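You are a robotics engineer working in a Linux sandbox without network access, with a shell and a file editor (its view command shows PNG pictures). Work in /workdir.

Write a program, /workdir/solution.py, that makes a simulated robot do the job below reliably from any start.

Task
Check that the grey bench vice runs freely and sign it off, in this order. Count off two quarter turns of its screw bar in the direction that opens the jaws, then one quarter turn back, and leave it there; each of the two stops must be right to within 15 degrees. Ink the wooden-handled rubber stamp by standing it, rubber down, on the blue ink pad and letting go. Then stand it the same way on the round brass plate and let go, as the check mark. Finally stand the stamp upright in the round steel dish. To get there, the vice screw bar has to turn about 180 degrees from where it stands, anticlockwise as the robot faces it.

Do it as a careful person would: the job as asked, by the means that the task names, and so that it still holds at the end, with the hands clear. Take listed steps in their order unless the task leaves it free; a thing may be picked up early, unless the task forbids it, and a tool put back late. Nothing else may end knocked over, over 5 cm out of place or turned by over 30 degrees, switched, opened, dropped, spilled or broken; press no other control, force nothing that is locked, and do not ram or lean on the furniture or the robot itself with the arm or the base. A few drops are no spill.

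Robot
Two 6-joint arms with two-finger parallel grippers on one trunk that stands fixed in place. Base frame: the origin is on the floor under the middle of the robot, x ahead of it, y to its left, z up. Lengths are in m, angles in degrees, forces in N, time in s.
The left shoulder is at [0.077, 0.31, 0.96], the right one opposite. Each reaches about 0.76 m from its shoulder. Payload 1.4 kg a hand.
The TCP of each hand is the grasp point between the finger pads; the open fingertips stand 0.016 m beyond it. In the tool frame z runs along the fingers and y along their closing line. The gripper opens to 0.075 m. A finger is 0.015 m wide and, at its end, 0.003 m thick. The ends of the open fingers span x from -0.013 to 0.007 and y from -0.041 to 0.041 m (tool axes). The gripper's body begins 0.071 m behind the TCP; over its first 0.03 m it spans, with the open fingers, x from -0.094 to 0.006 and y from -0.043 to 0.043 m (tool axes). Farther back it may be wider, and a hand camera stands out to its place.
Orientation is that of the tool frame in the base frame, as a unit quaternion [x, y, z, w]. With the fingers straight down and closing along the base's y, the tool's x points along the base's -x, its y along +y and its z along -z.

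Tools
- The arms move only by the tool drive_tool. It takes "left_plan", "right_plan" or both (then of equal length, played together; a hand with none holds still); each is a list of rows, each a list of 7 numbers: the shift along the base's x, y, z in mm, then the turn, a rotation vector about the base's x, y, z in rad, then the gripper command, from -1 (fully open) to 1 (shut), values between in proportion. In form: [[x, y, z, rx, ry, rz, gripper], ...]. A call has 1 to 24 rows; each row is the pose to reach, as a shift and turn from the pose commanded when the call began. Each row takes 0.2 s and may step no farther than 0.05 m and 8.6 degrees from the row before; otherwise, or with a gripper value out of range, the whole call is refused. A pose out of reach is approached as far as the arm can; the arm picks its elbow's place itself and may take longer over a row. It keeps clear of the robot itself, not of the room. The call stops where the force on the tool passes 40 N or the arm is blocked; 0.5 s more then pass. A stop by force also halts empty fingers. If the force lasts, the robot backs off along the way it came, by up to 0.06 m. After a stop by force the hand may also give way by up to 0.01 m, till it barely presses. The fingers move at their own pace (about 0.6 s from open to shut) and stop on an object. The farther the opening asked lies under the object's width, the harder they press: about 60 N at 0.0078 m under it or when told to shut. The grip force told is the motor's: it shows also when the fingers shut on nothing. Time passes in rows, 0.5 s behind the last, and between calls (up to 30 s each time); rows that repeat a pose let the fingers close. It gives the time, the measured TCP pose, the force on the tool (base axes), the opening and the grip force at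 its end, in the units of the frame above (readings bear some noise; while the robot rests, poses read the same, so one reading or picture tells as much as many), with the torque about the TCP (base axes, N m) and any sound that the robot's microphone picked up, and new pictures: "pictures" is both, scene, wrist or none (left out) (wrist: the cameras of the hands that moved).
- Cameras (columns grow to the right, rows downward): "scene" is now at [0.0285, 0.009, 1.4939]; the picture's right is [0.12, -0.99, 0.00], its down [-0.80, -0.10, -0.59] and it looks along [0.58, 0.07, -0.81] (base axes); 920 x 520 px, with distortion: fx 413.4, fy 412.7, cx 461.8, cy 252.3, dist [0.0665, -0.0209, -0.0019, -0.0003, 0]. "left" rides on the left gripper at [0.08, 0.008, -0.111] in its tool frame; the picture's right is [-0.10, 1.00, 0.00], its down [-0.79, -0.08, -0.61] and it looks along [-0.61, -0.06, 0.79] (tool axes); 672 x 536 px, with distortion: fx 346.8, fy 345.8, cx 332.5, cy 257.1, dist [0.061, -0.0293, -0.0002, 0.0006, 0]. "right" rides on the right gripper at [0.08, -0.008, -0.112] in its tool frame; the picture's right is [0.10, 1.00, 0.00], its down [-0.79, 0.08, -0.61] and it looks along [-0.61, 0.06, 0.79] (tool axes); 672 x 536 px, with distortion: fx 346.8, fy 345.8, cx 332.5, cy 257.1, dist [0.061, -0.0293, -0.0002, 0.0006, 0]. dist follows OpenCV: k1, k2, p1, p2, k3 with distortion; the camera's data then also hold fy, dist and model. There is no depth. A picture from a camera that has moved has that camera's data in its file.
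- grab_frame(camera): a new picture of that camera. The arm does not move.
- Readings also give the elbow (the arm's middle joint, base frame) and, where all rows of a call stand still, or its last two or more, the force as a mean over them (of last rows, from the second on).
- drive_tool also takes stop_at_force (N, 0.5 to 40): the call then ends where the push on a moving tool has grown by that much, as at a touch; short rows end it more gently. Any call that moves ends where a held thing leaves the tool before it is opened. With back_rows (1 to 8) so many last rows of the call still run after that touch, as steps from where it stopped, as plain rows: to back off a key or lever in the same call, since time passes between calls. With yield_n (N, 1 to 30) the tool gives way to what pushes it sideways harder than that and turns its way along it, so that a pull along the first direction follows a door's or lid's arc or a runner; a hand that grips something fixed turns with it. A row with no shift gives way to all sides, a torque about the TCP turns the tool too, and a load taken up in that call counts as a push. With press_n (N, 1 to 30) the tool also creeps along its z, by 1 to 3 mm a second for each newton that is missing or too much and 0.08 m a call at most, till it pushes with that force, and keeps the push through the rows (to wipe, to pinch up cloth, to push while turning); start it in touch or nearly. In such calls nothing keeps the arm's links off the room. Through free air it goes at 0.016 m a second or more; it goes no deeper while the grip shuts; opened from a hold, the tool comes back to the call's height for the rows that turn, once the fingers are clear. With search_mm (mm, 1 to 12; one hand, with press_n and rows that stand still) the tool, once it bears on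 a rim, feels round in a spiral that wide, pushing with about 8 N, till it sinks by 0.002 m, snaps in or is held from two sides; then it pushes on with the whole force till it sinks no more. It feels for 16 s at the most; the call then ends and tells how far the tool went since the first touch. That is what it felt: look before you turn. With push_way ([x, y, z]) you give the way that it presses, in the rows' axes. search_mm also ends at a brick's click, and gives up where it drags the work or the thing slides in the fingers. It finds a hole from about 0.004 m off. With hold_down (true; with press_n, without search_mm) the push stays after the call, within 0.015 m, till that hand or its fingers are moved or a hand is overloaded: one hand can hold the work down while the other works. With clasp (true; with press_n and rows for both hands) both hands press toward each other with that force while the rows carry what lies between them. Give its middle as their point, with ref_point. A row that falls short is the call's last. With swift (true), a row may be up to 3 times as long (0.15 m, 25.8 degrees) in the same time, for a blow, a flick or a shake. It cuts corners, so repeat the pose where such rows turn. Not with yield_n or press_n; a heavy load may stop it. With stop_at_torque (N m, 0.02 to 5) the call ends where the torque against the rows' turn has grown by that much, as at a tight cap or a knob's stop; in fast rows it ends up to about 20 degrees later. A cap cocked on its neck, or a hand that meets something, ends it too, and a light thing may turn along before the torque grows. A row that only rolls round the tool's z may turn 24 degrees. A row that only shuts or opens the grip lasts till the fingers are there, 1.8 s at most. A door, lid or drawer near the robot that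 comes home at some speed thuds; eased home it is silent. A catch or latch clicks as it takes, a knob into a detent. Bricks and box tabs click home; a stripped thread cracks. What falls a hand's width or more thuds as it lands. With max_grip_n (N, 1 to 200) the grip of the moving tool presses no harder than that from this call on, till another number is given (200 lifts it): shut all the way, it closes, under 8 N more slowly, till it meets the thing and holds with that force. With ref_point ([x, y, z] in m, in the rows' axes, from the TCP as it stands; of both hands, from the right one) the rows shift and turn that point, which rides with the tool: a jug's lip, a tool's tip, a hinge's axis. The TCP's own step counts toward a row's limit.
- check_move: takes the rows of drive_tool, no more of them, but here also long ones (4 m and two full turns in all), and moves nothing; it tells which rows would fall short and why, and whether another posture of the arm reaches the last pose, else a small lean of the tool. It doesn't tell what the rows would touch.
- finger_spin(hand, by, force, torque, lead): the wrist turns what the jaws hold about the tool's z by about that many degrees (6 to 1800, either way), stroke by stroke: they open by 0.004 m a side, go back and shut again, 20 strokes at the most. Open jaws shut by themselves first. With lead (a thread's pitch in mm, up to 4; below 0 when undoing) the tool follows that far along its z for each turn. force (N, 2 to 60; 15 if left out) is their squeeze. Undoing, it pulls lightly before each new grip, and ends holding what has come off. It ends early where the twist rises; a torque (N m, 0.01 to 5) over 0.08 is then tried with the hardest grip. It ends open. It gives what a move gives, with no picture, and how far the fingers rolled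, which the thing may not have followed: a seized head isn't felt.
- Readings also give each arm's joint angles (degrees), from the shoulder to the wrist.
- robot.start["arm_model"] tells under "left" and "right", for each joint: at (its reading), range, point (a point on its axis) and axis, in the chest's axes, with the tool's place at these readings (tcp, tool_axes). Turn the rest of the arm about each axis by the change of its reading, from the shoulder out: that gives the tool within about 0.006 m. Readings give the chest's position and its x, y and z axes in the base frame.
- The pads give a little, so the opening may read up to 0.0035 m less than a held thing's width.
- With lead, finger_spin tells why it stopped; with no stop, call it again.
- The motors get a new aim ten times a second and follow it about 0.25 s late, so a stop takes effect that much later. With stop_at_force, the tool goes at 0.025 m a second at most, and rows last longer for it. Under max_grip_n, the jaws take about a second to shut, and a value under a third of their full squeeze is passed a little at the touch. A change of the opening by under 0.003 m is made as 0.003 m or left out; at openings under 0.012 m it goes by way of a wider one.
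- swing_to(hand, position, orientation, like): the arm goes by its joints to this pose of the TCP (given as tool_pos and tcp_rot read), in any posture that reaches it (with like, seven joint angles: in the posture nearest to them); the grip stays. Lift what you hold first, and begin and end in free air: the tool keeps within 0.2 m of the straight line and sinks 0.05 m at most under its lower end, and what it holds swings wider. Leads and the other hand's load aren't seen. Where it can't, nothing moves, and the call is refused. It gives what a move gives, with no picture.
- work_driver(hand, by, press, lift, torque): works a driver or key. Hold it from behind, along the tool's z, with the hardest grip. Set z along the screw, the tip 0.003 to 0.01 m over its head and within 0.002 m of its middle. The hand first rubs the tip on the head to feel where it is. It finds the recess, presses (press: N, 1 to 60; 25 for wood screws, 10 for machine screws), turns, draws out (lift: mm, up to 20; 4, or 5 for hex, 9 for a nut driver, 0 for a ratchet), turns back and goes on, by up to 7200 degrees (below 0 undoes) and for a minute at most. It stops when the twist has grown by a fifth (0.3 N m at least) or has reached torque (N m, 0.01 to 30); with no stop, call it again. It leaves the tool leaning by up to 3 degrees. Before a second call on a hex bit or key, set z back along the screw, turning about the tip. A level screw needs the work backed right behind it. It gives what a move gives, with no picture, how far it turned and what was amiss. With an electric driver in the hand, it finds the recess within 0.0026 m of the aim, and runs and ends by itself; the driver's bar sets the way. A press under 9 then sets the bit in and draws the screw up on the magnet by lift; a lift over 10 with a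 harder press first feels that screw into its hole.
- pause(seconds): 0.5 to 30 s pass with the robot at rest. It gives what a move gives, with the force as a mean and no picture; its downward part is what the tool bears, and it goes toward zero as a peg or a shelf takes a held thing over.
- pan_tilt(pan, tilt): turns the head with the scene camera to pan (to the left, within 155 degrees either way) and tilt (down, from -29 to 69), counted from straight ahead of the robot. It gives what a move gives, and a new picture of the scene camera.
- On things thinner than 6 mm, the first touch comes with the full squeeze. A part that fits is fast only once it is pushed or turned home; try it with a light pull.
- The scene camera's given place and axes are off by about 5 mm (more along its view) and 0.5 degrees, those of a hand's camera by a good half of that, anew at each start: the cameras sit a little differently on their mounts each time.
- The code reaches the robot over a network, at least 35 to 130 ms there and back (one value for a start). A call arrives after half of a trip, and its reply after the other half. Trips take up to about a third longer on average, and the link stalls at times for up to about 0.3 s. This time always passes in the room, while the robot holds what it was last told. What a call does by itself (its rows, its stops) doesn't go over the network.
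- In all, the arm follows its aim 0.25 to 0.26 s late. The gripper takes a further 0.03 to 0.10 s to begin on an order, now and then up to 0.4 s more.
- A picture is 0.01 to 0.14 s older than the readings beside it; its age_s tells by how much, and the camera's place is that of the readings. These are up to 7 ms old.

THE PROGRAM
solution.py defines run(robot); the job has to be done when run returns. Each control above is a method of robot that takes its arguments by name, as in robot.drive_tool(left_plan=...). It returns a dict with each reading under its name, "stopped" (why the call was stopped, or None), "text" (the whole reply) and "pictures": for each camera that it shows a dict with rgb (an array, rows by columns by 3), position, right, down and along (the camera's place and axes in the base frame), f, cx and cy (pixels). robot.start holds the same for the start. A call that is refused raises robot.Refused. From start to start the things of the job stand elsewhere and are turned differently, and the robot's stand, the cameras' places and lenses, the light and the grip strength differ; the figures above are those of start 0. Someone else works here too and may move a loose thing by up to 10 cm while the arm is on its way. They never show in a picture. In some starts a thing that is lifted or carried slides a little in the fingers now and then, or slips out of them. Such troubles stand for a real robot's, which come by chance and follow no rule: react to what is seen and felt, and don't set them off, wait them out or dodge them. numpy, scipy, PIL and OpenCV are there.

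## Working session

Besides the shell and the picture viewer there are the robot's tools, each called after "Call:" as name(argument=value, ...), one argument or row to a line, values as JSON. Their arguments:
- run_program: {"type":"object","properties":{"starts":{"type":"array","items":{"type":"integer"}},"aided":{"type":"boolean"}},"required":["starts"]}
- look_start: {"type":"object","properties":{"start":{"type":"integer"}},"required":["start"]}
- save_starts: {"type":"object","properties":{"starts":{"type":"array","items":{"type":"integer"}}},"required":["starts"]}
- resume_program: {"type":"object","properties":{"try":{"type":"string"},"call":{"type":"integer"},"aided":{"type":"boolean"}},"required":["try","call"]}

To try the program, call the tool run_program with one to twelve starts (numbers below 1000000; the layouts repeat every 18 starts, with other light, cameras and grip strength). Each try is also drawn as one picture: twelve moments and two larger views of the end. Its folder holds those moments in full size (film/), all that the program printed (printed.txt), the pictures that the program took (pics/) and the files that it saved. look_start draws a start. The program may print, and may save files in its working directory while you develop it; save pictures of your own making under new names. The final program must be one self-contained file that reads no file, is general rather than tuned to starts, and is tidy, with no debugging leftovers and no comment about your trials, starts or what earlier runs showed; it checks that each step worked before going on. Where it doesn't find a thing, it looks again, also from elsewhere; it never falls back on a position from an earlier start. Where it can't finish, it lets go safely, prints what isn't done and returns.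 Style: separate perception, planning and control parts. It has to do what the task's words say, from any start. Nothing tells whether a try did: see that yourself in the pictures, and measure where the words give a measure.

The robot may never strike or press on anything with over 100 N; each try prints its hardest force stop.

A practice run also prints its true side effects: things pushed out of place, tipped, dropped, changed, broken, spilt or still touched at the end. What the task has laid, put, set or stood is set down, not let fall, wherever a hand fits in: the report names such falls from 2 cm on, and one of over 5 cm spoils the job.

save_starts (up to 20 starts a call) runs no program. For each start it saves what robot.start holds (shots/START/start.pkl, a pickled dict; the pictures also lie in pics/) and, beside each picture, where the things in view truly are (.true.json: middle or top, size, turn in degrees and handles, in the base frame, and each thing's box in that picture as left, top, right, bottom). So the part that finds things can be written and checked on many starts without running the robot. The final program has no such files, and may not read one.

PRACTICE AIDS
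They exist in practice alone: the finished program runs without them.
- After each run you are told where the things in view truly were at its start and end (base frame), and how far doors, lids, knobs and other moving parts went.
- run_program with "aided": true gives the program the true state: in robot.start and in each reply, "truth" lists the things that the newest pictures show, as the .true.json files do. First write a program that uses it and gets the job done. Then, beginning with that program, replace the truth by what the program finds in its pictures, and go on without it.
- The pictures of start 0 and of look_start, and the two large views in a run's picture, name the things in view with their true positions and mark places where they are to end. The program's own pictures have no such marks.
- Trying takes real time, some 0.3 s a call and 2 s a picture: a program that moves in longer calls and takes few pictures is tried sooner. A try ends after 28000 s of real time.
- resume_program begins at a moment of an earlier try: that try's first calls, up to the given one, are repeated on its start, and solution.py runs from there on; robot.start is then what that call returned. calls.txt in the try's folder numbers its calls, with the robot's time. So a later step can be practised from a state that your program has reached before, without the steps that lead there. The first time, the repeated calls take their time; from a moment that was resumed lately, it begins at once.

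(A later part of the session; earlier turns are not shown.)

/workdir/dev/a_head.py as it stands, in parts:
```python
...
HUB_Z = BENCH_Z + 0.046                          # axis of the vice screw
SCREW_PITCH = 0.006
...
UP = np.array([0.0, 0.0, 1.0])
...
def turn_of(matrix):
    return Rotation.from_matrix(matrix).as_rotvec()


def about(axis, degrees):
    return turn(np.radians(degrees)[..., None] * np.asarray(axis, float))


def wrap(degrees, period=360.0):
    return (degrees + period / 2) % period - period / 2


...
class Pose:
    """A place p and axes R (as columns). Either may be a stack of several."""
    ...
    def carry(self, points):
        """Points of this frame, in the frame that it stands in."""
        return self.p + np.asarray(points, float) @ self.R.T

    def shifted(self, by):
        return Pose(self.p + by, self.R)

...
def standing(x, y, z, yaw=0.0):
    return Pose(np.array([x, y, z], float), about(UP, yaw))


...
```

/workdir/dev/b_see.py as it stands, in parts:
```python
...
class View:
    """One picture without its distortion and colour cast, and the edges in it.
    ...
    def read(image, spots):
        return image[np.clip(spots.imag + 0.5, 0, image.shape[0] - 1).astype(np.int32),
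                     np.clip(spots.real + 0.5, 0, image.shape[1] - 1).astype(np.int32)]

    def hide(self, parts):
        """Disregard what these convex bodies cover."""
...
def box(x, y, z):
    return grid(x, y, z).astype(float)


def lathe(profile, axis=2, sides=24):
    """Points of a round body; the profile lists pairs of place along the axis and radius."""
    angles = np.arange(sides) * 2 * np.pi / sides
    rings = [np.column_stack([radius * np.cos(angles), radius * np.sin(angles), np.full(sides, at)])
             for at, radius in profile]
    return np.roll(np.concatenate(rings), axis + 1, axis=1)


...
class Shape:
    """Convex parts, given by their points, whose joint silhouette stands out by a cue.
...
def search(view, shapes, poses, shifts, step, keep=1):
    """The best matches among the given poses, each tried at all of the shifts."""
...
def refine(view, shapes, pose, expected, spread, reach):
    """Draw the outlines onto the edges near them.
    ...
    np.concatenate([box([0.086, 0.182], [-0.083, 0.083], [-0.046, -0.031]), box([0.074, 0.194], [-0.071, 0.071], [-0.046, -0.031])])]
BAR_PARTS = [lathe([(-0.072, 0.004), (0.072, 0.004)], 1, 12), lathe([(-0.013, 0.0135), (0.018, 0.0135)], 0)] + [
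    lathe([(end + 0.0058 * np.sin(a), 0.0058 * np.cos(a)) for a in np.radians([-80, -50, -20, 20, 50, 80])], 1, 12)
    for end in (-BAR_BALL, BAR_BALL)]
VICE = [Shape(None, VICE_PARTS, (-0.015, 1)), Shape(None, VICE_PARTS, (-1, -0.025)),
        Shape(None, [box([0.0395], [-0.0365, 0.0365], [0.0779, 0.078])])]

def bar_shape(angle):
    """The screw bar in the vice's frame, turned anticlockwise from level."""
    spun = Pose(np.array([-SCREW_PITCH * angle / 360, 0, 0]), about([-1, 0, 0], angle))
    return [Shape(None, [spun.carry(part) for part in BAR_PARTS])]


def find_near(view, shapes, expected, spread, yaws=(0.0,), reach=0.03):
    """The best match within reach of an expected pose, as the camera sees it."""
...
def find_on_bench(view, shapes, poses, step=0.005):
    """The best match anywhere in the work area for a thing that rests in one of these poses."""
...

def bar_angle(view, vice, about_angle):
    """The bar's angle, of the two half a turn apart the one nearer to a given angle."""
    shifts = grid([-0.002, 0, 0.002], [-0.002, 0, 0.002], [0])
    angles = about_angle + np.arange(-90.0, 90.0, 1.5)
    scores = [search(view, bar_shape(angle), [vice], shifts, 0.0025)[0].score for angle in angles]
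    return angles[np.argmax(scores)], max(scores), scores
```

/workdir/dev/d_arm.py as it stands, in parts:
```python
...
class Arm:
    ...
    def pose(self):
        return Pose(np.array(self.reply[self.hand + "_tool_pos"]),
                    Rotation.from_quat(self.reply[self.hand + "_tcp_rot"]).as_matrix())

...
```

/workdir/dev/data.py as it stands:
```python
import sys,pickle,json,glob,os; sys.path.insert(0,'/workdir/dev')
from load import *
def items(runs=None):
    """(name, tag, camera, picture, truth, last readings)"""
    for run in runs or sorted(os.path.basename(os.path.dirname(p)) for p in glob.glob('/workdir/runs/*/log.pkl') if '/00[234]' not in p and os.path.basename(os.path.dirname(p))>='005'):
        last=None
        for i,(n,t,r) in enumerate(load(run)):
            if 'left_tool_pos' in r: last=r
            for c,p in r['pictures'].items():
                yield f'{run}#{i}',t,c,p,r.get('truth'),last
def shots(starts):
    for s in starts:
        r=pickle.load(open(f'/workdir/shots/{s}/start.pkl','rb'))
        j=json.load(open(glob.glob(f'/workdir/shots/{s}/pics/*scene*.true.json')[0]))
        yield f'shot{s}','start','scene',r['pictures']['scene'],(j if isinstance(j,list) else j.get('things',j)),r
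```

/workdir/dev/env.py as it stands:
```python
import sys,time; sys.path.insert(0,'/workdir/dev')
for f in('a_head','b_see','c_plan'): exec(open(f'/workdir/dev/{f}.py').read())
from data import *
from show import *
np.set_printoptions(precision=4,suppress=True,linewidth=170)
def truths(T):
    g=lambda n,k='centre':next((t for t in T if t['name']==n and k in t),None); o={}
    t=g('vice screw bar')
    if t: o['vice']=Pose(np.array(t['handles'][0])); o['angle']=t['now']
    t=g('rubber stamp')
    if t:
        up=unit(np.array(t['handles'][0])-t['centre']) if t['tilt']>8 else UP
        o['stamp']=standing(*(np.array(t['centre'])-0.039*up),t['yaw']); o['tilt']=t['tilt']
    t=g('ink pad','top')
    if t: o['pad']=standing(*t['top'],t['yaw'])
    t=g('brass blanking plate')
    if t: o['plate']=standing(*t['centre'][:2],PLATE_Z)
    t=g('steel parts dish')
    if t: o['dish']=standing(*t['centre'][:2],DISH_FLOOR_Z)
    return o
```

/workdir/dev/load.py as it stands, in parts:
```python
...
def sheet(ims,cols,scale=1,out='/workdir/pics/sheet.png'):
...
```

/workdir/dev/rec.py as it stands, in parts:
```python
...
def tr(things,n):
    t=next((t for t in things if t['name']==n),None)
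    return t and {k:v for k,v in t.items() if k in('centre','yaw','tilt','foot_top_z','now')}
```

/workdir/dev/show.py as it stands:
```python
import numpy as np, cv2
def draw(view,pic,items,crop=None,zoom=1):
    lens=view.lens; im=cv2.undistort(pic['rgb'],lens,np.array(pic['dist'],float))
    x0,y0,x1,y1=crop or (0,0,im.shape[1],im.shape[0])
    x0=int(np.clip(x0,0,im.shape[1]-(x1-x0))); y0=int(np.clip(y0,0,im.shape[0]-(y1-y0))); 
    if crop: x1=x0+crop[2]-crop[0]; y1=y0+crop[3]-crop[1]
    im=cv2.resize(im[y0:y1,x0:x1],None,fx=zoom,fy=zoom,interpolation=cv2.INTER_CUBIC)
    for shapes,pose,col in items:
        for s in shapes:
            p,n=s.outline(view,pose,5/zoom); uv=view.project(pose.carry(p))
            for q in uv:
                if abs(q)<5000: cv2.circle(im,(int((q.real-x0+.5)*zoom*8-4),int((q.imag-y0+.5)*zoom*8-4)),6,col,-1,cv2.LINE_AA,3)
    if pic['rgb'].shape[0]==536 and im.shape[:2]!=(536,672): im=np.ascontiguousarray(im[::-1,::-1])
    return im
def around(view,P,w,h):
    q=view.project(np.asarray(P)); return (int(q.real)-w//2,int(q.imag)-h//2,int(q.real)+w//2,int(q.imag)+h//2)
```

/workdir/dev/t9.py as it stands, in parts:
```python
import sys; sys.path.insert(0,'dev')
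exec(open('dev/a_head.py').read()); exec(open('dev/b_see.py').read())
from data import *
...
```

View /workdir/pics/sheet.png

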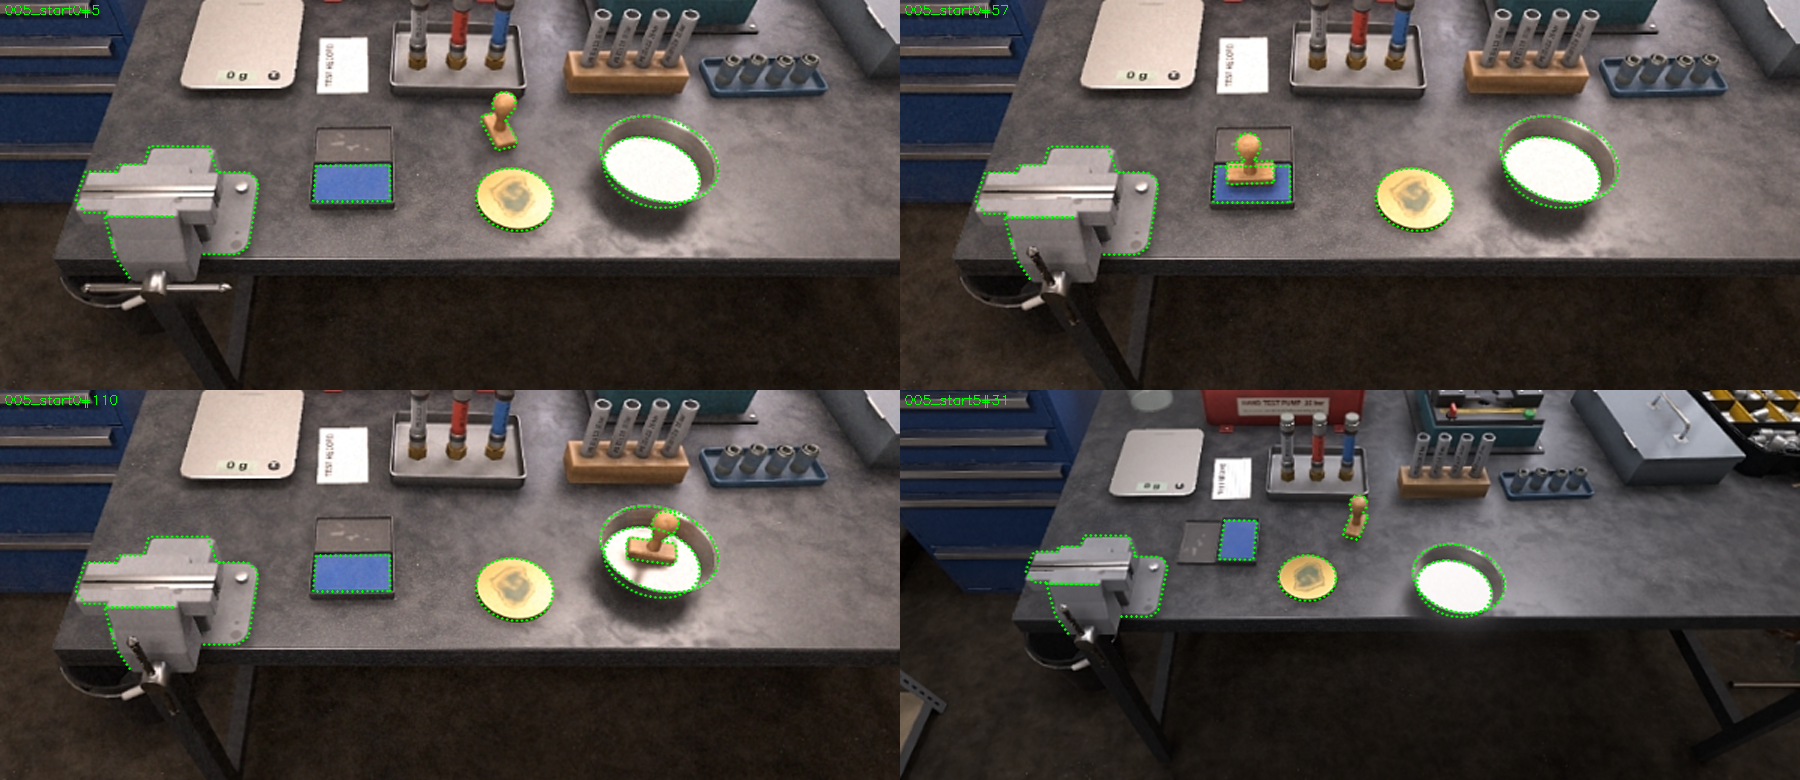

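```bash
cd /workdir && cat > dev/t17.py <<'E'
exec(open('dev/env.py').read())
E={}; ims=[]; cur=None
for name,tag,c,p,T,last in items():
    if c!='scene' or not tag.startswith(('survey','bar')): continue
    v=View(p); tr=truths(T); run=name.split('#')[0]
    if run!=cur:
        cur=run; k=0; m=find_on_bench(v,VICE+bar_shape(0),[standing(0,0,HUB_Z,y) for y in(-8,0,8)],.008); V=m.pose; print(run,round(m.score,2),(1000*(V.p-tr['vice'].p)).round(),round(V.yaw,1))
    k+=1
    if k>6: continue
    t0=time.time(); a,s,sc=bar_angle(v,V,round(tr['angle']/45)*45); sc=np.array(sc); an=round(tr['angle']/45)*45+np.arange(-90,90,1.5)
    print(f"   {tag:8s} true {tr['angle']:6.1f} err {a-tr['angle']:5.1f} score {s:.2f} other {sc[np.abs(wrap(an-a,180))>14].max():.2f} med {np.median(sc):.2f} t {time.time()-t0:.2f}")
    if k in(3,5): ims.append((name+tag,draw(v,p,[(bar_shape(a),V,(0,255,0))],around(v,V.p,130,100),3)))
sheet(ims,4,1)
E
python3 dev/t17.py
```

```text
005_start0 0.66 [-1.  3. -0.] -0.0
   survey   true    0.0 err   0.0 score 0.64 other 0.45 med 0.15 t 0.08
   bar165   true  162.0 err   0.0 score 0.58 other 0.44 med 0.21 t 0.09
   bar183   true  180.5 err  -0.5 score 0.54 other 0.40 med 0.16 t 0.09
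   bar135   true  138.5 err  -0.5 score 0.54 other 0.37 med 0.21 t 0.09
   survey   true   89.3 err   3.7 score 0.30 other 0.26 med 0.14 t 0.09
   survey   true   89.3 err   3.7 score 0.29 other 0.26 med 0.14 t 0.09
005_start5 0.68 [-0. -4. -0.] 0.4
   survey   true    0.0 err   0.0 score 0.67 other 0.38 med 0.11 t 0.08
   bar165   true  158.6 err   0.4 score 0.60 other 0.39 med 0.13 t 0.09
   bar183   true  175.9 err  -0.4 score 0.56 other 0.35 med 0.10 t 0.09
   bar135   true  140.2 err   0.8 score 0.56 other 0.41 med 0.11 t 0.09
   survey   true   93.3 err   2.7 score 0.28 other 0.19 med 0.09 t 0.10
   survey   true   93.3 err   2.7 score 0.28 other 0.20 med 0.09 t 0.10
006_start12 0.66 [-2.  0.  0.] 0.1
   survey   true    0.0 err   0.0 score 0.62 other 0.45 med 0.14 t 0.08
   bar165   true  160.9 err   4.1 score 0.57 other 0.45 med 0.18 t 0.09
   bar183   true  178.8 err   1.2 score 0.58 other 0.42 med 0.14 t 0.09
   bar135   true  139.8 err   1.2 score 0.56 other 0.41 med 0.18 t 0.09
   survey   true   91.2 err  -2.7 score 0.28 other 0.22 med 0.12 t 0.09
   survey   true   91.2 err  -2.7 score 0.29 other 0.22 med 0.13 t 0.09
006_start17 0.66 [-5.  3. -0.] -0.1
   survey   true    0.0 err   1.5 score 0.62 other 0.41 med 0.13 t 0.09
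   bar165   true  163.3 err   1.7 score 0.56 other 0.40 med 0.16 t 0.10
   bar183   true  180.5 err   4.0 score 0.54 other 0.41 med 0.12 t 0.09
   bar135   true  142.4 err  -1.4 score 0.48 other 0.38 med 0.15 t 0.09
   survey   true   90.0 err  -1.5 score 0.26 other 0.21 med 0.13 t 0.09
   survey   true   90.0 err   0.0 score 0.26 other 0.21 med 0.12 t 0.09
006_start2 0.68 [8. 2. 0.] -0.2
   survey   true   -0.0 err   0.0 score 0.64 other 0.46 med 0.14 t 0.08
   bar165   true  121.6 err  -1.6 score 0.38 other 0.28 med 0.11 t 0.09
   bar183   true  122.2 err   2.3 score 0.42 other 0.30 med 0.12 t 0.09
   bar135   true  121.9 err   1.1 score 0.38 other 0.31 med 0.12 t 0.09
   survey   true  118.4 err   1.6 score 0.36 other 0.25 med 0.12 t 0.09
   survey   true  118.4 err   1.6 score 0.36 other 0.25 med 0.12 t 0.09
006_start4 0.64 [ 1. 11.  0.] -0.6
   survey   true    0.0 err   1.5 score 0.65 other 0.41 med 0.15 t 0.08
   bar165   true  160.7 err   1.3 score 0.58 other 0.41 med 0.20 t 0.09
   bar183   true  179.2 err   0.8 score 0.52 other 0.39 med 0.15 t 0.09
   bar135   true  141.5 err  -0.5 score 0.53 other 0.34 med 0.18 t 0.09
   survey   true   92.0 err   1.0 score 0.25 other 0.20 med 0.11 t 0.09
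   survey   true   92.0 err   1.0 score 0.25 other 0.20 med 0.11 t 0.09
006_start7 0.65 [-5.  4. -0.] 0.2
   survey   true    0.0 err   1.5 score 0.61 other 0.37 med 0.09 t 0.08
   bar165   true  158.1 err   0.9 score 0.56 other 0.37 med 0.13 t 0.09
   bar183   true  173.9 err   3.1 score 0.50 other 0.32 med 0.09 t 0.09
   bar135   true  137.2 err  -2.2 score 0.53 other 0.31 med 0.12 t 0.09
   survey   true   92.1 err  -0.6 score 0.20 other 0.18 med 0.09 t 0.09
   survey   true   92.1 err -92.1 score 0.18 other 0.18 med 0.09 t 0.09
006_start8 0.65 [ 1. -2. -0.] 0.1
   survey   true    0.0 err  -1.5 score 0.61 other 0.43 med 0.09 t 0.08
   bar165   true  156.3 err  -0.3 score 0.57 other 0.41 med 0.13 t 0.11
   bar183   true  173.4 err   5.1 score 0.53 other 0.46 med 0.12 t 0.09
   bar135   true  137.6 err  -1.1 score 0.45 other 0.34 med 0.06 t 0.09
   survey   true  101.8 err  -1.3 score 0.31 other 0.23 med 0.09 t 0.09
   survey   true  101.8 err  -1.3 score 0.29 other 0.21 med 0.08 t 0.09
```

View /workdir/pics/sheet.png

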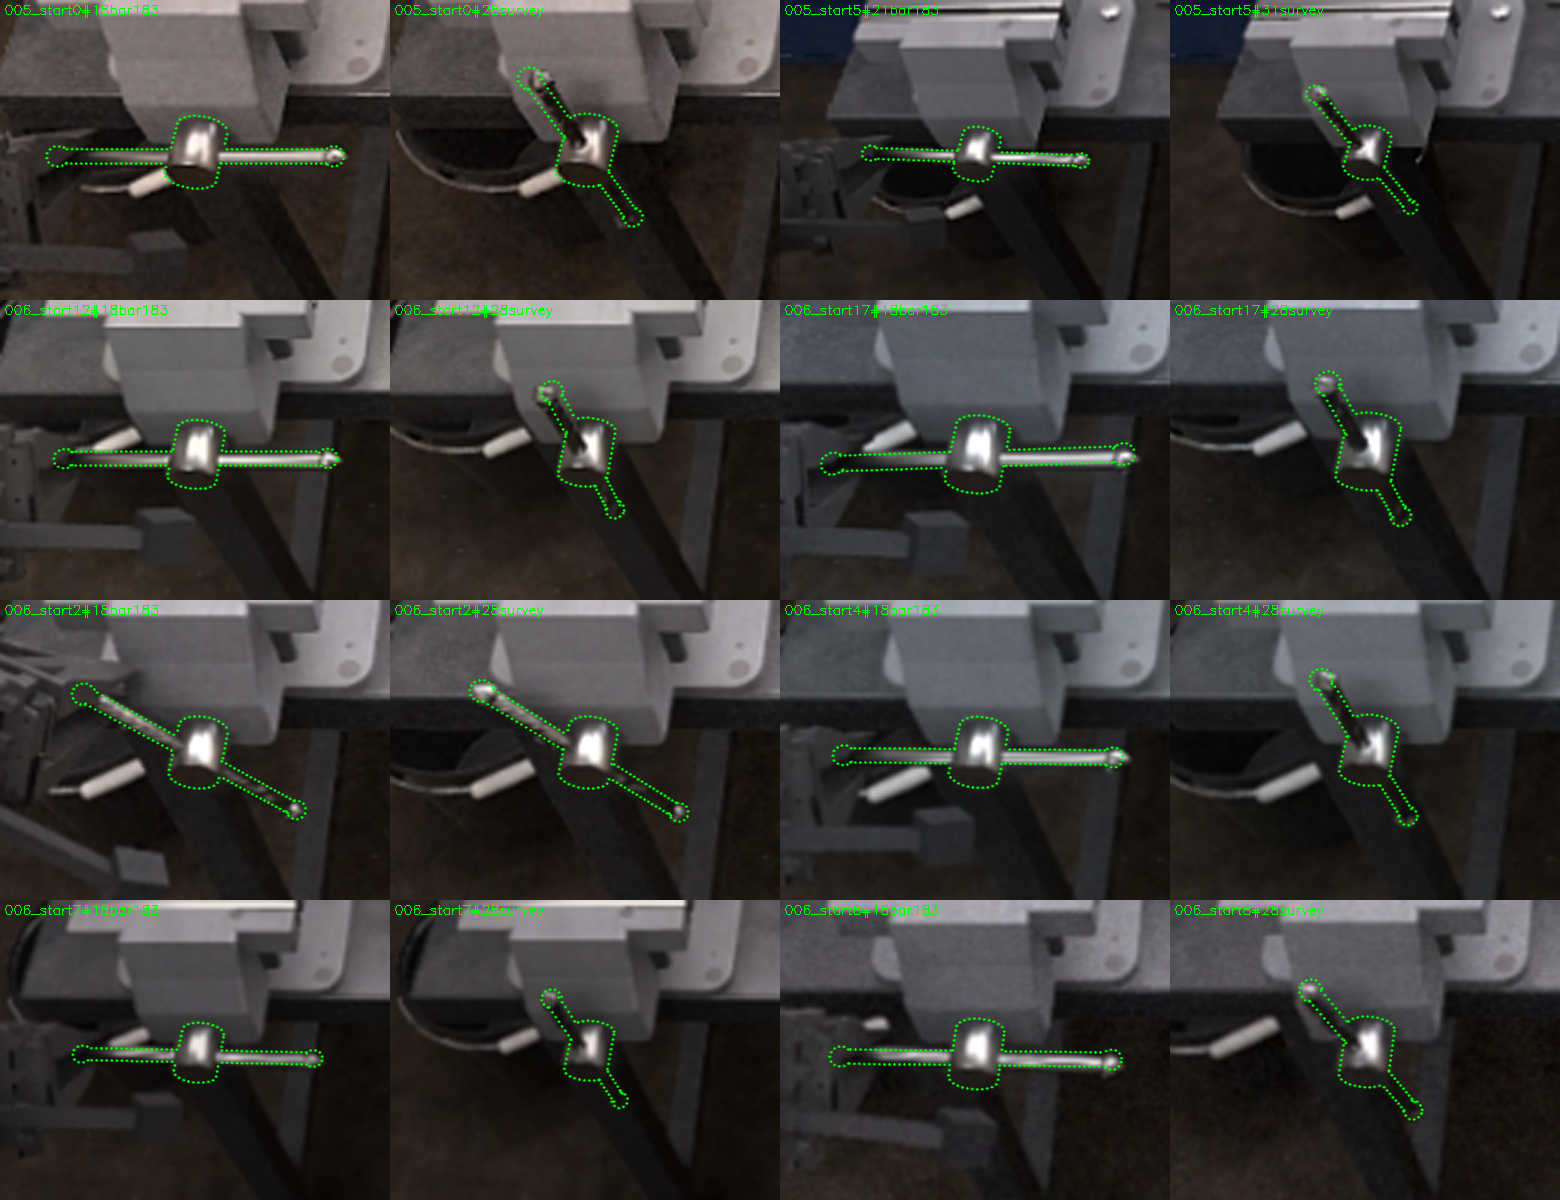

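```bash
cd /workdir && cat > dev/t18.py <<'E'
exec(open('dev/env.py').read())
ims=[]; rng=np.random.default_rng(1)
def rod(angle):
    spun = Pose(np.array([-SCREW_PITCH * angle / 360, 0, 0]), about([-1, 0, 0], angle))
    return [Shape(None, [spun.carry(lathe([(s*0.018,.0042),(s*0.072,.0042),(s*.0765,.0058),(s*.082,.002)],1,12)) for s in(-1,1)])]
for name,tag,c,p,T,last in items():
    if tag in('viceend','viceview'):
        v=View(p); tr=truths(T); a0=tr['angle']+rng.normal(0,6)*(tag=='viceend')
        H=Pose(np.array(last['left_tool_pos']),Rotation.from_quat(last['left_tcp_rot']).as_matrix())
        v.hide([H.carry(np.array([[.007,s*.02,.017],[-.013,s*.02,.017],[.007,s*.025,.017],[-.013,s*.025,.017],[.008,s*.02,-.07],[-.06,s*.02,-.07],[.008,s*.064,-.06],[-.06,s*.064,-.06]])) for s in(-1,1)])
        m=find_near(v,VICE+bar_shape(a0),tr['vice'].shifted(rng.normal(0,.004,3)),(.01,.01,.01,3,3,3),(-4,0,4))
        an=a0+np.arange(-90,90,1.5); sc=np.array([search(v,rod(a),[m.pose],np.zeros((1,3)),.002)[0].score for a in an]); a=an[np.argmax(sc)]
        m2=refine(v,VICE+bar_shape(a),m.pose,tr['vice'],(.01,.01,.01,3,3,3),.004)
        print(f"{name:16s}{tag:9s} {m.score:.2f} {m2.score:.2f}",(1000*(m2.pose.p-tr['vice'].p)).round(),np.degrees(turn_of(m2.pose.R)).round(1),f"err {a-tr['angle']:5.1f} score {sc.max():.2f} other {sc[np.abs(wrap(an-a,180))>14].max():.2f}")
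        im=draw(v,p,[(VICE+bar_shape(a),m2.pose,(0,255,0))],(130,0,590,370)); im[~v.valid[0:370,130:590][::-1,::-1],0]+=25
        if tag=='viceend': ims.append((name+tag,im))
sheet(ims,4,1)
E
python3 dev/t18.py
```

```text
005_start0#8    viceview  0.59 0.59 [-2. -4.  9.] [-3.5  2.7  1.9] err   0.0 score 0.53 other 0.15
005_start0#25   viceend   0.42 0.44 [ 3. -1.  7.] [-1.  -1.1 -1.5] err   5.4 score 0.28 other 0.25
005_start5#8    viceview  0.59 0.58 [ 2.  0. -3.] [-0.9  1.8  0.7] err  -1.5 score 0.59 other 0.19
005_start5#28   viceend   0.47 0.45 [-1. -0. -3.] [-1.6  1.7  1.1] err  84.1 score 0.41 other 0.33
006_start12#8   viceview  0.51 0.51 [-3. -1. -6.] [-1.4  1.6 -1.4] err   0.0 score 0.50 other 0.14
006_start12#25  viceend   0.41 0.42 [-5. -1. -7.] [-0.9  1.8 -1.6] err -90.0 score 0.42 other 0.29
006_start17#8   viceview  0.53 0.53 [-3. -1.  2.] [-0.3  0.  -1. ] err   0.0 score 0.49 other 0.12
006_start17#25  viceend   0.40 0.42 [-2. -2.  2.] [-1.   0.3 -0.4] err  89.8 score 0.41 other 0.39
006_start2#8    viceview  0.58 0.61 [-0. -6. 16.] [-1.8  0.5 -0. ] err   1.5 score 0.53 other 0.13
006_start2#25   viceend   0.52 0.52 [-5. -6. 17.] [-1.9  1.3  0. ] err  64.4 score 0.34 other 0.29
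006_start4#8    viceview  0.53 0.51 [-3. -0.  6.] [ 1.2  2.1 -1. ] err   0.0 score 0.46 other 0.18
006_start4#25   viceend   0.45 0.43 [-1. -1.  4.] [ 0.1 -0.2 -0.8] err  87.9 score 0.39 other 0.35
006_start7#8    viceview  0.59 0.58 [ 0.  5. -2.] [-0.8  1.7  0.9] err  -1.5 score 0.59 other 0.16
006_start7#25   viceend   0.41 0.40 [-7.  4. -1.] [ 0.6  1.3 -0. ] err  92.9 score 0.34 other 0.29
006_start8#8    viceview  0.53 0.57 [ -2. -11.  10.] [-4.7 -0.9  2.2] err   1.5 score 0.51 other 0.12
006_start8#25   viceend   0.44 0.46 [ -1. -10.  20.] [-2.2  2.8  0.1] err   1.8 score 0.26 other 0.13
```

View /workdir/pics/sheet.png

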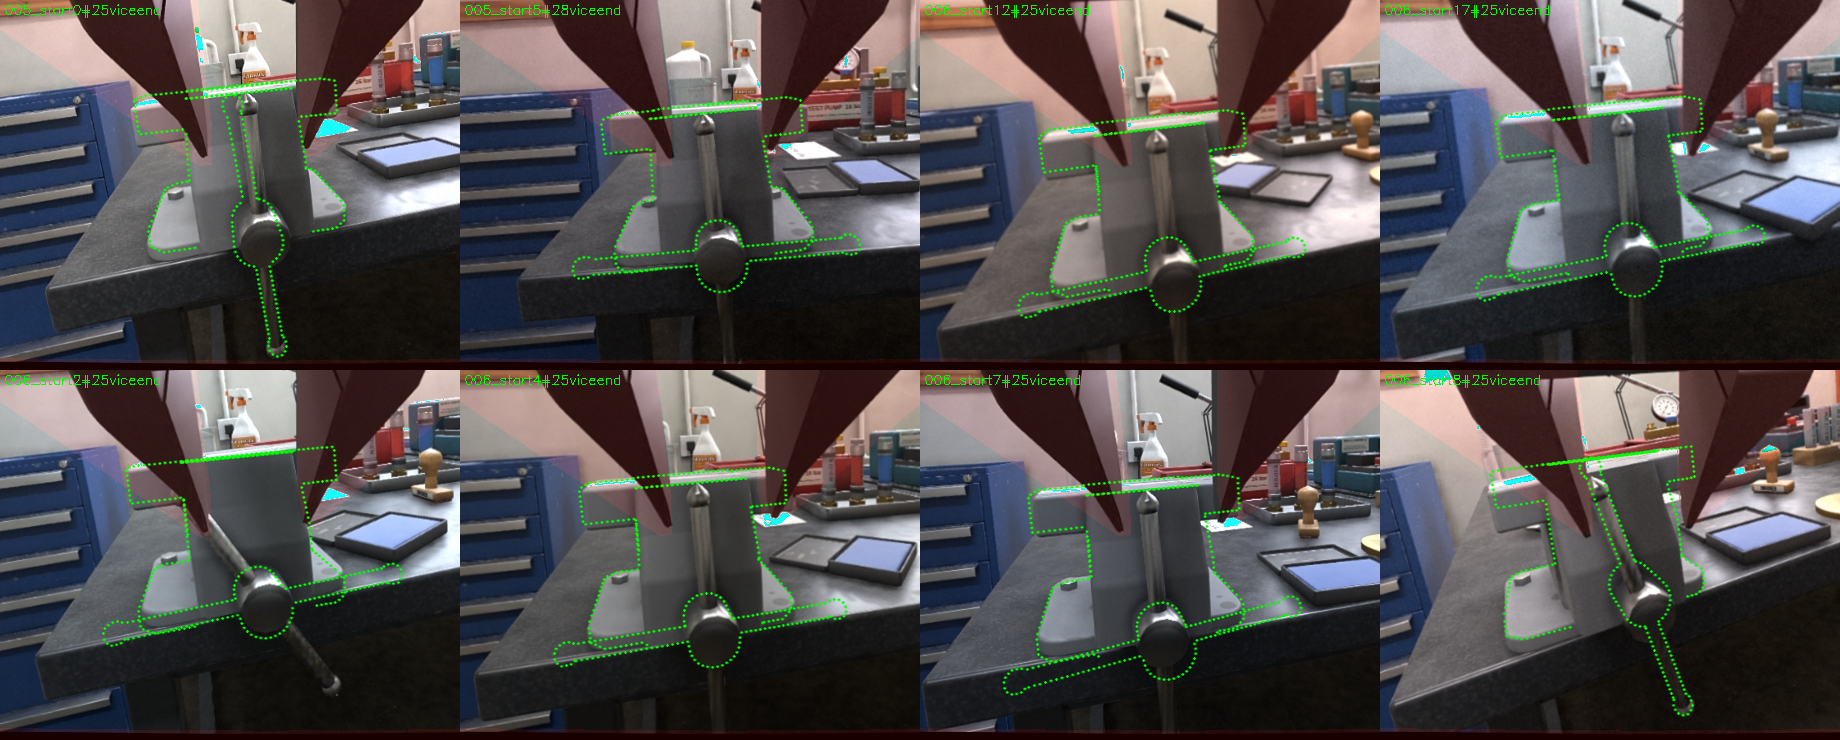

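```bash
cd /workdir && python3 - <<'E'
s=open('dev/b_see.py').read()
i=s.index('BAR_PARTS = ['); j=s.index('VICE = [Shape')
s=s[:i]+'''HUB = lathe([(-0.013, 0.0135), (0.018, 0.0135)], 0)
ROD = lathe([(0.016, 0.004), (0.071, 0.004)], 1, 12)
BALL = lathe([(0.071, 0.003), (0.0745, 0.0056), (0.078, 0.0056), (0.083, 0.001)], 1, 12)
'''+s[j:]
s=s.replace('''        Shape(None, [box([0.0395], [-0.0365, 0.0365], [0.0779, 0.078])])]''','''        Shape(None, [box([0.0395], [-0.0365, 0.0365], [0.0779, 0.078])]), Shape(None, [HUB])]''')
s=s.replace("return [Shape(None, [spun.carry(part) for part in BAR_PARTS])]","return [Shape(None, [spun.carry(part * [1, end, 1]) for part in (ROD, BALL) for end in (1, -1)])]")
s=s[:s.index('def bar_angle')]+'''def bar_angle(view, vice, expected):
    """The bar's angle within an eighth of a turn of an expected one, and how well it stands out."""
    angles = expected + np.arange(-45.0, 45.5, 1.0)
    scores = np.array([search(view, bar_shape(angle), [vice], np.zeros((1, 3)), 0.0025)[0].score for angle in angles])
    scores = np.maximum(scores - np.median(scores), 0)
    peak = np.abs(angles - angles[np.argmax(scores)]) < 8
    return float(np.average(angles[peak], weights=scores[peak] ** 2)), scores.max(), scores[np.abs(angles - angles[np.argmax(scores)]) > 14].max()
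'''
open('dev/b_see.py','w').write(s)
E
cat > dev/t18.py <<'E'
exec(open('dev/env.py').read())
rng=np.random.default_rng(1); cur=None; E={}
for name,tag,c,p,T,last in items():
    if not tag.startswith(('survey','bar','viceend','viceview')) or c=='right': continue
    v=View(p); tr=truths(T); run=name.split('#')[0]; a0=tr['angle']+rng.normal(0,8)*(tr['angle']>1)
    if run!=cur:
        cur=run; V=find_on_bench(v,VICE+bar_shape(0),[standing(0,0,HUB_Z,y) for y in(-8,0,8)],.008).pose
    P=V
    if c=='left': P=find_near(v,VICE+bar_shape(a0),V,(.01,.01,.01,3,3,3),(-4,0,4)).pose
    a,s,o=bar_angle(v,P,a0); E.setdefault((c,int(round(tr['angle']/45)*45)),[]).append([a-tr['angle'],s,o/s])
for k,e in sorted(E.items()): print(k,len(e),np.mean(e,0).round(2),np.std(e,0).round(2),np.max(e,0).round(2),np.min(e,0).round(2))
E
python3 dev/t18.py
```

```text
('left', 0) 8 [0.47 0.56 0.16] [1.44 0.03 0.04] [3.89 0.61 0.21] [-0.95  0.51  0.08]
('left', 90) 7 [-0.58  0.3   0.24] [1.87 0.05 0.14] [2.36 0.35 0.56] [-2.4   0.23  0.1 ]
('left', 135) 1 [0.25 0.47 0.15] [0. 0. 0.] [0.25 0.47 0.15] [0.25 0.47 0.15]
('scene', 0) 8 [0.22 0.41 0.32] [0.45 0.05 0.06] [0.97 0.52 0.39] [-0.72  0.36  0.21]
('scene', 90) 30 [2.4  0.19 0.53] [2.36 0.03 0.19] [10.42  0.25  0.88] [0.28 0.09 0.28]
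('scene', 135) 16 [0.14 0.32 0.38] [0.92 0.04 0.08] [1.42 0.4  0.53] [-1.98  0.25  0.25]
('scene', 180) 13 [1.48 0.33 0.31] [1.4  0.04 0.09] [4.54 0.43 0.56] [-0.71  0.26  0.19]
```

```bash
cd /workdir && cat > dev/t19.py <<'E'
exec(open('dev/env.py').read())
SH=dict(stamp=STAMP,pad=PAD,plate=PLATE,dish=DISH); E={}; rng=np.random.default_rng(0)
for name,tag,c,p,T,last in items():
    if c=='scene' or not tag.startswith(('pre','hover_p','hover_d')): continue
    v=View(p); tr=truths(T); n='stamp' if tag=='pre' else tag[6:]
    if n!='stamp':
        m=find_near(v,STAMP,tr['stamp'],(.008,.008,.008,3,3,4)); v.hide([m.pose.carry(q) for q in STAMP_HULL])
    for d in (0,.03,.05,.08):
        a=rng.uniform(0,7); e=Pose(tr[n].p+d*np.array([np.cos(a),np.sin(a),0]),about(UP,rng.normal(0,2+d*150))@tr[n].R)
        m=find_near(v,SH[n],e,(.010,.010,.008,3,3,6),(-8,0,8) if n in('pad','stamp') else (0,))
        if d==0: ref=m.pose
        ok=np.linalg.norm(m.pose.p-ref.p)<.008
        E.setdefault((n,ok,d),[]).append((round(m.score,2),int(1000*np.linalg.norm(m.pose.p-ref.p)),int(1000*(m.pose.p[2]-e.p[2]))))
for k,e in sorted(E.items()): print(k,len(e),sorted(e)[:4] if k[1] else sorted(e)[::-1][:5])
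E
python3 dev/t19.py
```

```text
('dish', np.False_, 0.03) 1 [(0.27, 26, 1)]
('dish', np.False_, 0.05) 8 [(0.79, 12, -4), (0.67, 16, 9), (0.63, 11, 0), (0.51, 23, -5), (0.51, 11, 8)]
('dish', np.False_, 0.08) 8 [(0.35, 46, -13), (0.28, 88, 2), (0.23, 83, -6), (0.21, 75, 0), (0.18, 88, 5)]
('dish', np.True_, 0) 8 [(0.8, 0, 2), (0.81, 0, 4), (0.81, 0, 11), (0.82, 0, 11)]
('dish', np.True_, 0.03) 7 [(0.8, 0, 2), (0.81, 0, 4), (0.81, 0, 11), (0.87, 0, 2)]
('pad', np.False_, 0.03) 4 [(0.84, 9, -8), (0.75, 8, 7), (0.31, 28, 5), (0.22, 23, -13)]
('pad', np.False_, 0.05) 8 [(0.52, 31, 19), (0.35, 41, -15), (0.35, 23, 5), (0.28, 41, 6), (0.28, 36, -16)]
('pad', np.False_, 0.08) 8 [(0.54, 51, 5), (0.15, 62, 0), (0.09, 65, -6), (0.08, 72, -11), (0.01, 75, 0)]
('pad', np.True_, 0) 8 [(0.58, 0, 5), (0.63, 0, -1), (0.7, 0, 11), (0.75, 0, 6)]
('pad', np.True_, 0.03) 4 [(0.65, 3, -2), (0.71, 1, 10), (0.71, 4, 9), (0.85, 5, -3)]
('plate', np.False_, 0.03) 1 [(0.68, 9, 0)]
('plate', np.False_, 0.05) 7 [(0.51, 17, -1), (0.46, 24, 14), (0.28, 43, 11), (0.19, 34, 9), (0.12, 47, 5)]
('plate', np.False_, 0.08) 8 [(0.1, 71, 3), (0.07, 73, -1), (0.06, 76, -5), (0.05, 67, 4), (0.02, 77, 0)]
('plate', np.True_, 0) 8 [(0.79, 0, -4), (0.84, 0, 0), (0.86, 0, 8), (0.89, 0, 1)]
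('plate', np.True_, 0.03) 7 [(0.78, 4, -6), (0.81, 1, 0), (0.82, 4, -7), (0.86, 0, 8)]
('plate', np.True_, 0.05) 1 [(0.84, 1, 7)]
('stamp', np.False_, 0.03) 1 [(0.51, 8, 9)]
('stamp', np.False_, 0.05) 22 [(0.54, 17, -6), (0.53, 32, -19), (0.52, 27, 0), (0.52, 26, -8), (0.49, 16, -4)]
('stamp', np.False_, 0.08) 27 [(0.38, 43, -9), (0.35, 63, -18), (0.34, 57, -11), (0.33, 52, -17), (0.33, 52, -19)]
('stamp', np.True_, 0) 27 [(0.54, 0, -2), (0.55, 0, 13), (0.56, 0, 5), (0.56, 0, 13)]
('stamp', np.True_, 0.03) 26 [(0.49, 7, -17), (0.53, 2, -1), (0.55, 5, 5), (0.56, 0, 3)]
('stamp', np.True_, 0.05) 5 [(0.58, 0, -9), (0.58, 7, 6), (0.62, 7, 0), (0.69, 2, 1)]
```

```bash
cd /workdir && ls dev runs && cat dev/a_head.py
```

```text
dev:
a_head.py
b_see.py
c_plan.py
calib.py
cam.py
d_arm.py
data.py
e1.py
e2.py
e3.py
e4.py
env.py
kin.py
lib.py
load.py
rec.py
sheet.py
show.py
t1.py
t10.py
t11.py
t12.py
t13.py
t14.py
t15.py
t16.py
t17.py
t18.py
t19.py
t2.py
t3.py
t4.py
t5.py
t6.py
t7.py
t8.py
t9.py

runs:
002_start0
003_start0
004_start9
005_start0
005_start5
006_start12
006_start17
006_start2
006_start4
006_start7
006_start8
"""Check the bench vice and sign it off with the rubber stamp.

The vice's screw bar is pinched at one end and cranked half a turn anticlockwise and a
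quarter turn back. The stamp is then stood on the ink pad, on the brass plate and in the
steel dish. The head camera finds the things; the hand cameras guide every grasp and
every setting down. Lengths are in metres and angles in degrees, in the base frame.
"""
from dataclasses import dataclass, field, replace

import cv2
import numpy as np
from scipy.ndimage import map_coordinates
from scipy.spatial.transform import Rotation

# ======================================================================================
# The things of the job
# ======================================================================================

BENCH_Z = 0.85
WORK_AREA = ((0.30, 0.84), (-0.62, 0.42))        # x and y limits of the search

HUB_Z = BENCH_Z + 0.046                          # axis of the vice screw
SCREW_PITCH = 0.006
BAR_BALL = 0.076                                 # hub to the middle of an end ball
BENCH_EDGE = 0.065                               # front edge of the bench, behind the bar

STAMP_BLOCK = (0.031, 0.016, 0.003, 0.019)       # half length, half width, bottom, top
KNOB_Z, KNOB_RADIUS = 0.062, 0.015

PAD_HALF, PAD_Z = (0.048, 0.029), BENCH_Z + 0.014
PLATE_RADIUS, PLATE_Z = 0.050, BENCH_Z + 0.009
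DISH_RADIUS, DISH_RIM_Z, DISH_FLOOR_Z = 0.074, BENCH_Z + 0.042, BENCH_Z + 0.014

UP = np.array([0.0, 0.0, 1.0])


class Trouble(Exception):
    """A step did not work; the message says which."""


# ======================================================================================
# Geometry
# ======================================================================================

def unit(v):
    v = np.asarray(v, float)
    return v / np.maximum(np.linalg.norm(v, axis=-1, keepdims=True), 1e-12)


def turn(vector):
    """Rotation matrix of a rotation vector in radians."""
    return Rotation.from_rotvec(vector).as_matrix()


def turn_of(matrix):
    return Rotation.from_matrix(matrix).as_rotvec()


def about(axis, degrees):
    return turn(np.radians(degrees)[..., None] * np.asarray(axis, float))


def wrap(degrees, period=360.0):
    return (degrees + period / 2) % period - period / 2


def tool_axes(heading, tilt):
    """Fingers tilted from straight down toward a heading, their closing line level."""
    return about(UP, heading) @ about([0, -1, 0], tilt) @ np.diag([-1.0, 1.0, -1.0])


@dataclass(frozen=True)
class Pose:
    """A place p and axes R (as columns). Either may be a stack of several."""
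    p: np.ndarray
    R: np.ndarray = field(default_factory=lambda: np.eye(3))

    def __matmul__(self, other):
        return Pose(self.p + self.R @ other.p, self.R @ other.R)

    def inverse(self):
        return Pose(-self.R.T @ self.p, self.R.T)

    def carry(self, points):
        """Points of this frame, in the frame that it stands in."""
        return self.p + np.asarray(points, float) @ self.R.T

    def shifted(self, by):
        return Pose(self.p + by, self.R)

    def backed(self, distance):
        return Pose(self.p - distance * self.R[..., 2], self.R)

    def toward(self, other, share):
        return Pose(self.p + share * (other.p - self.p),
                    turn(share * turn_of(other.R @ self.R.T)) @ self.R)

    @property
    def yaw(self):
        return float(np.degrees(np.arctan2(self.R[1, 0] - self.R[0, 1], self.R[0, 0] + self.R[1, 1])))

    @property
    def lean(self):
        return float(np.degrees(np.arccos(np.clip(self.R[2, 2], -1, 1))))


def standing(x, y, z, yaw=0.0):
    return Pose(np.array([x, y, z], float), about(UP, yaw))


@dataclass
class Layout:
    """Where the things are. Pad, plate and dish are given by the surface to stand on."""
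    vice: Pose = None
    stamp: Pose = None
    pad: Pose = None
    plate: Pose = None
    dish: Pose = None
    bare: np.ndarray = None          # points of the bench with nothing near them
```

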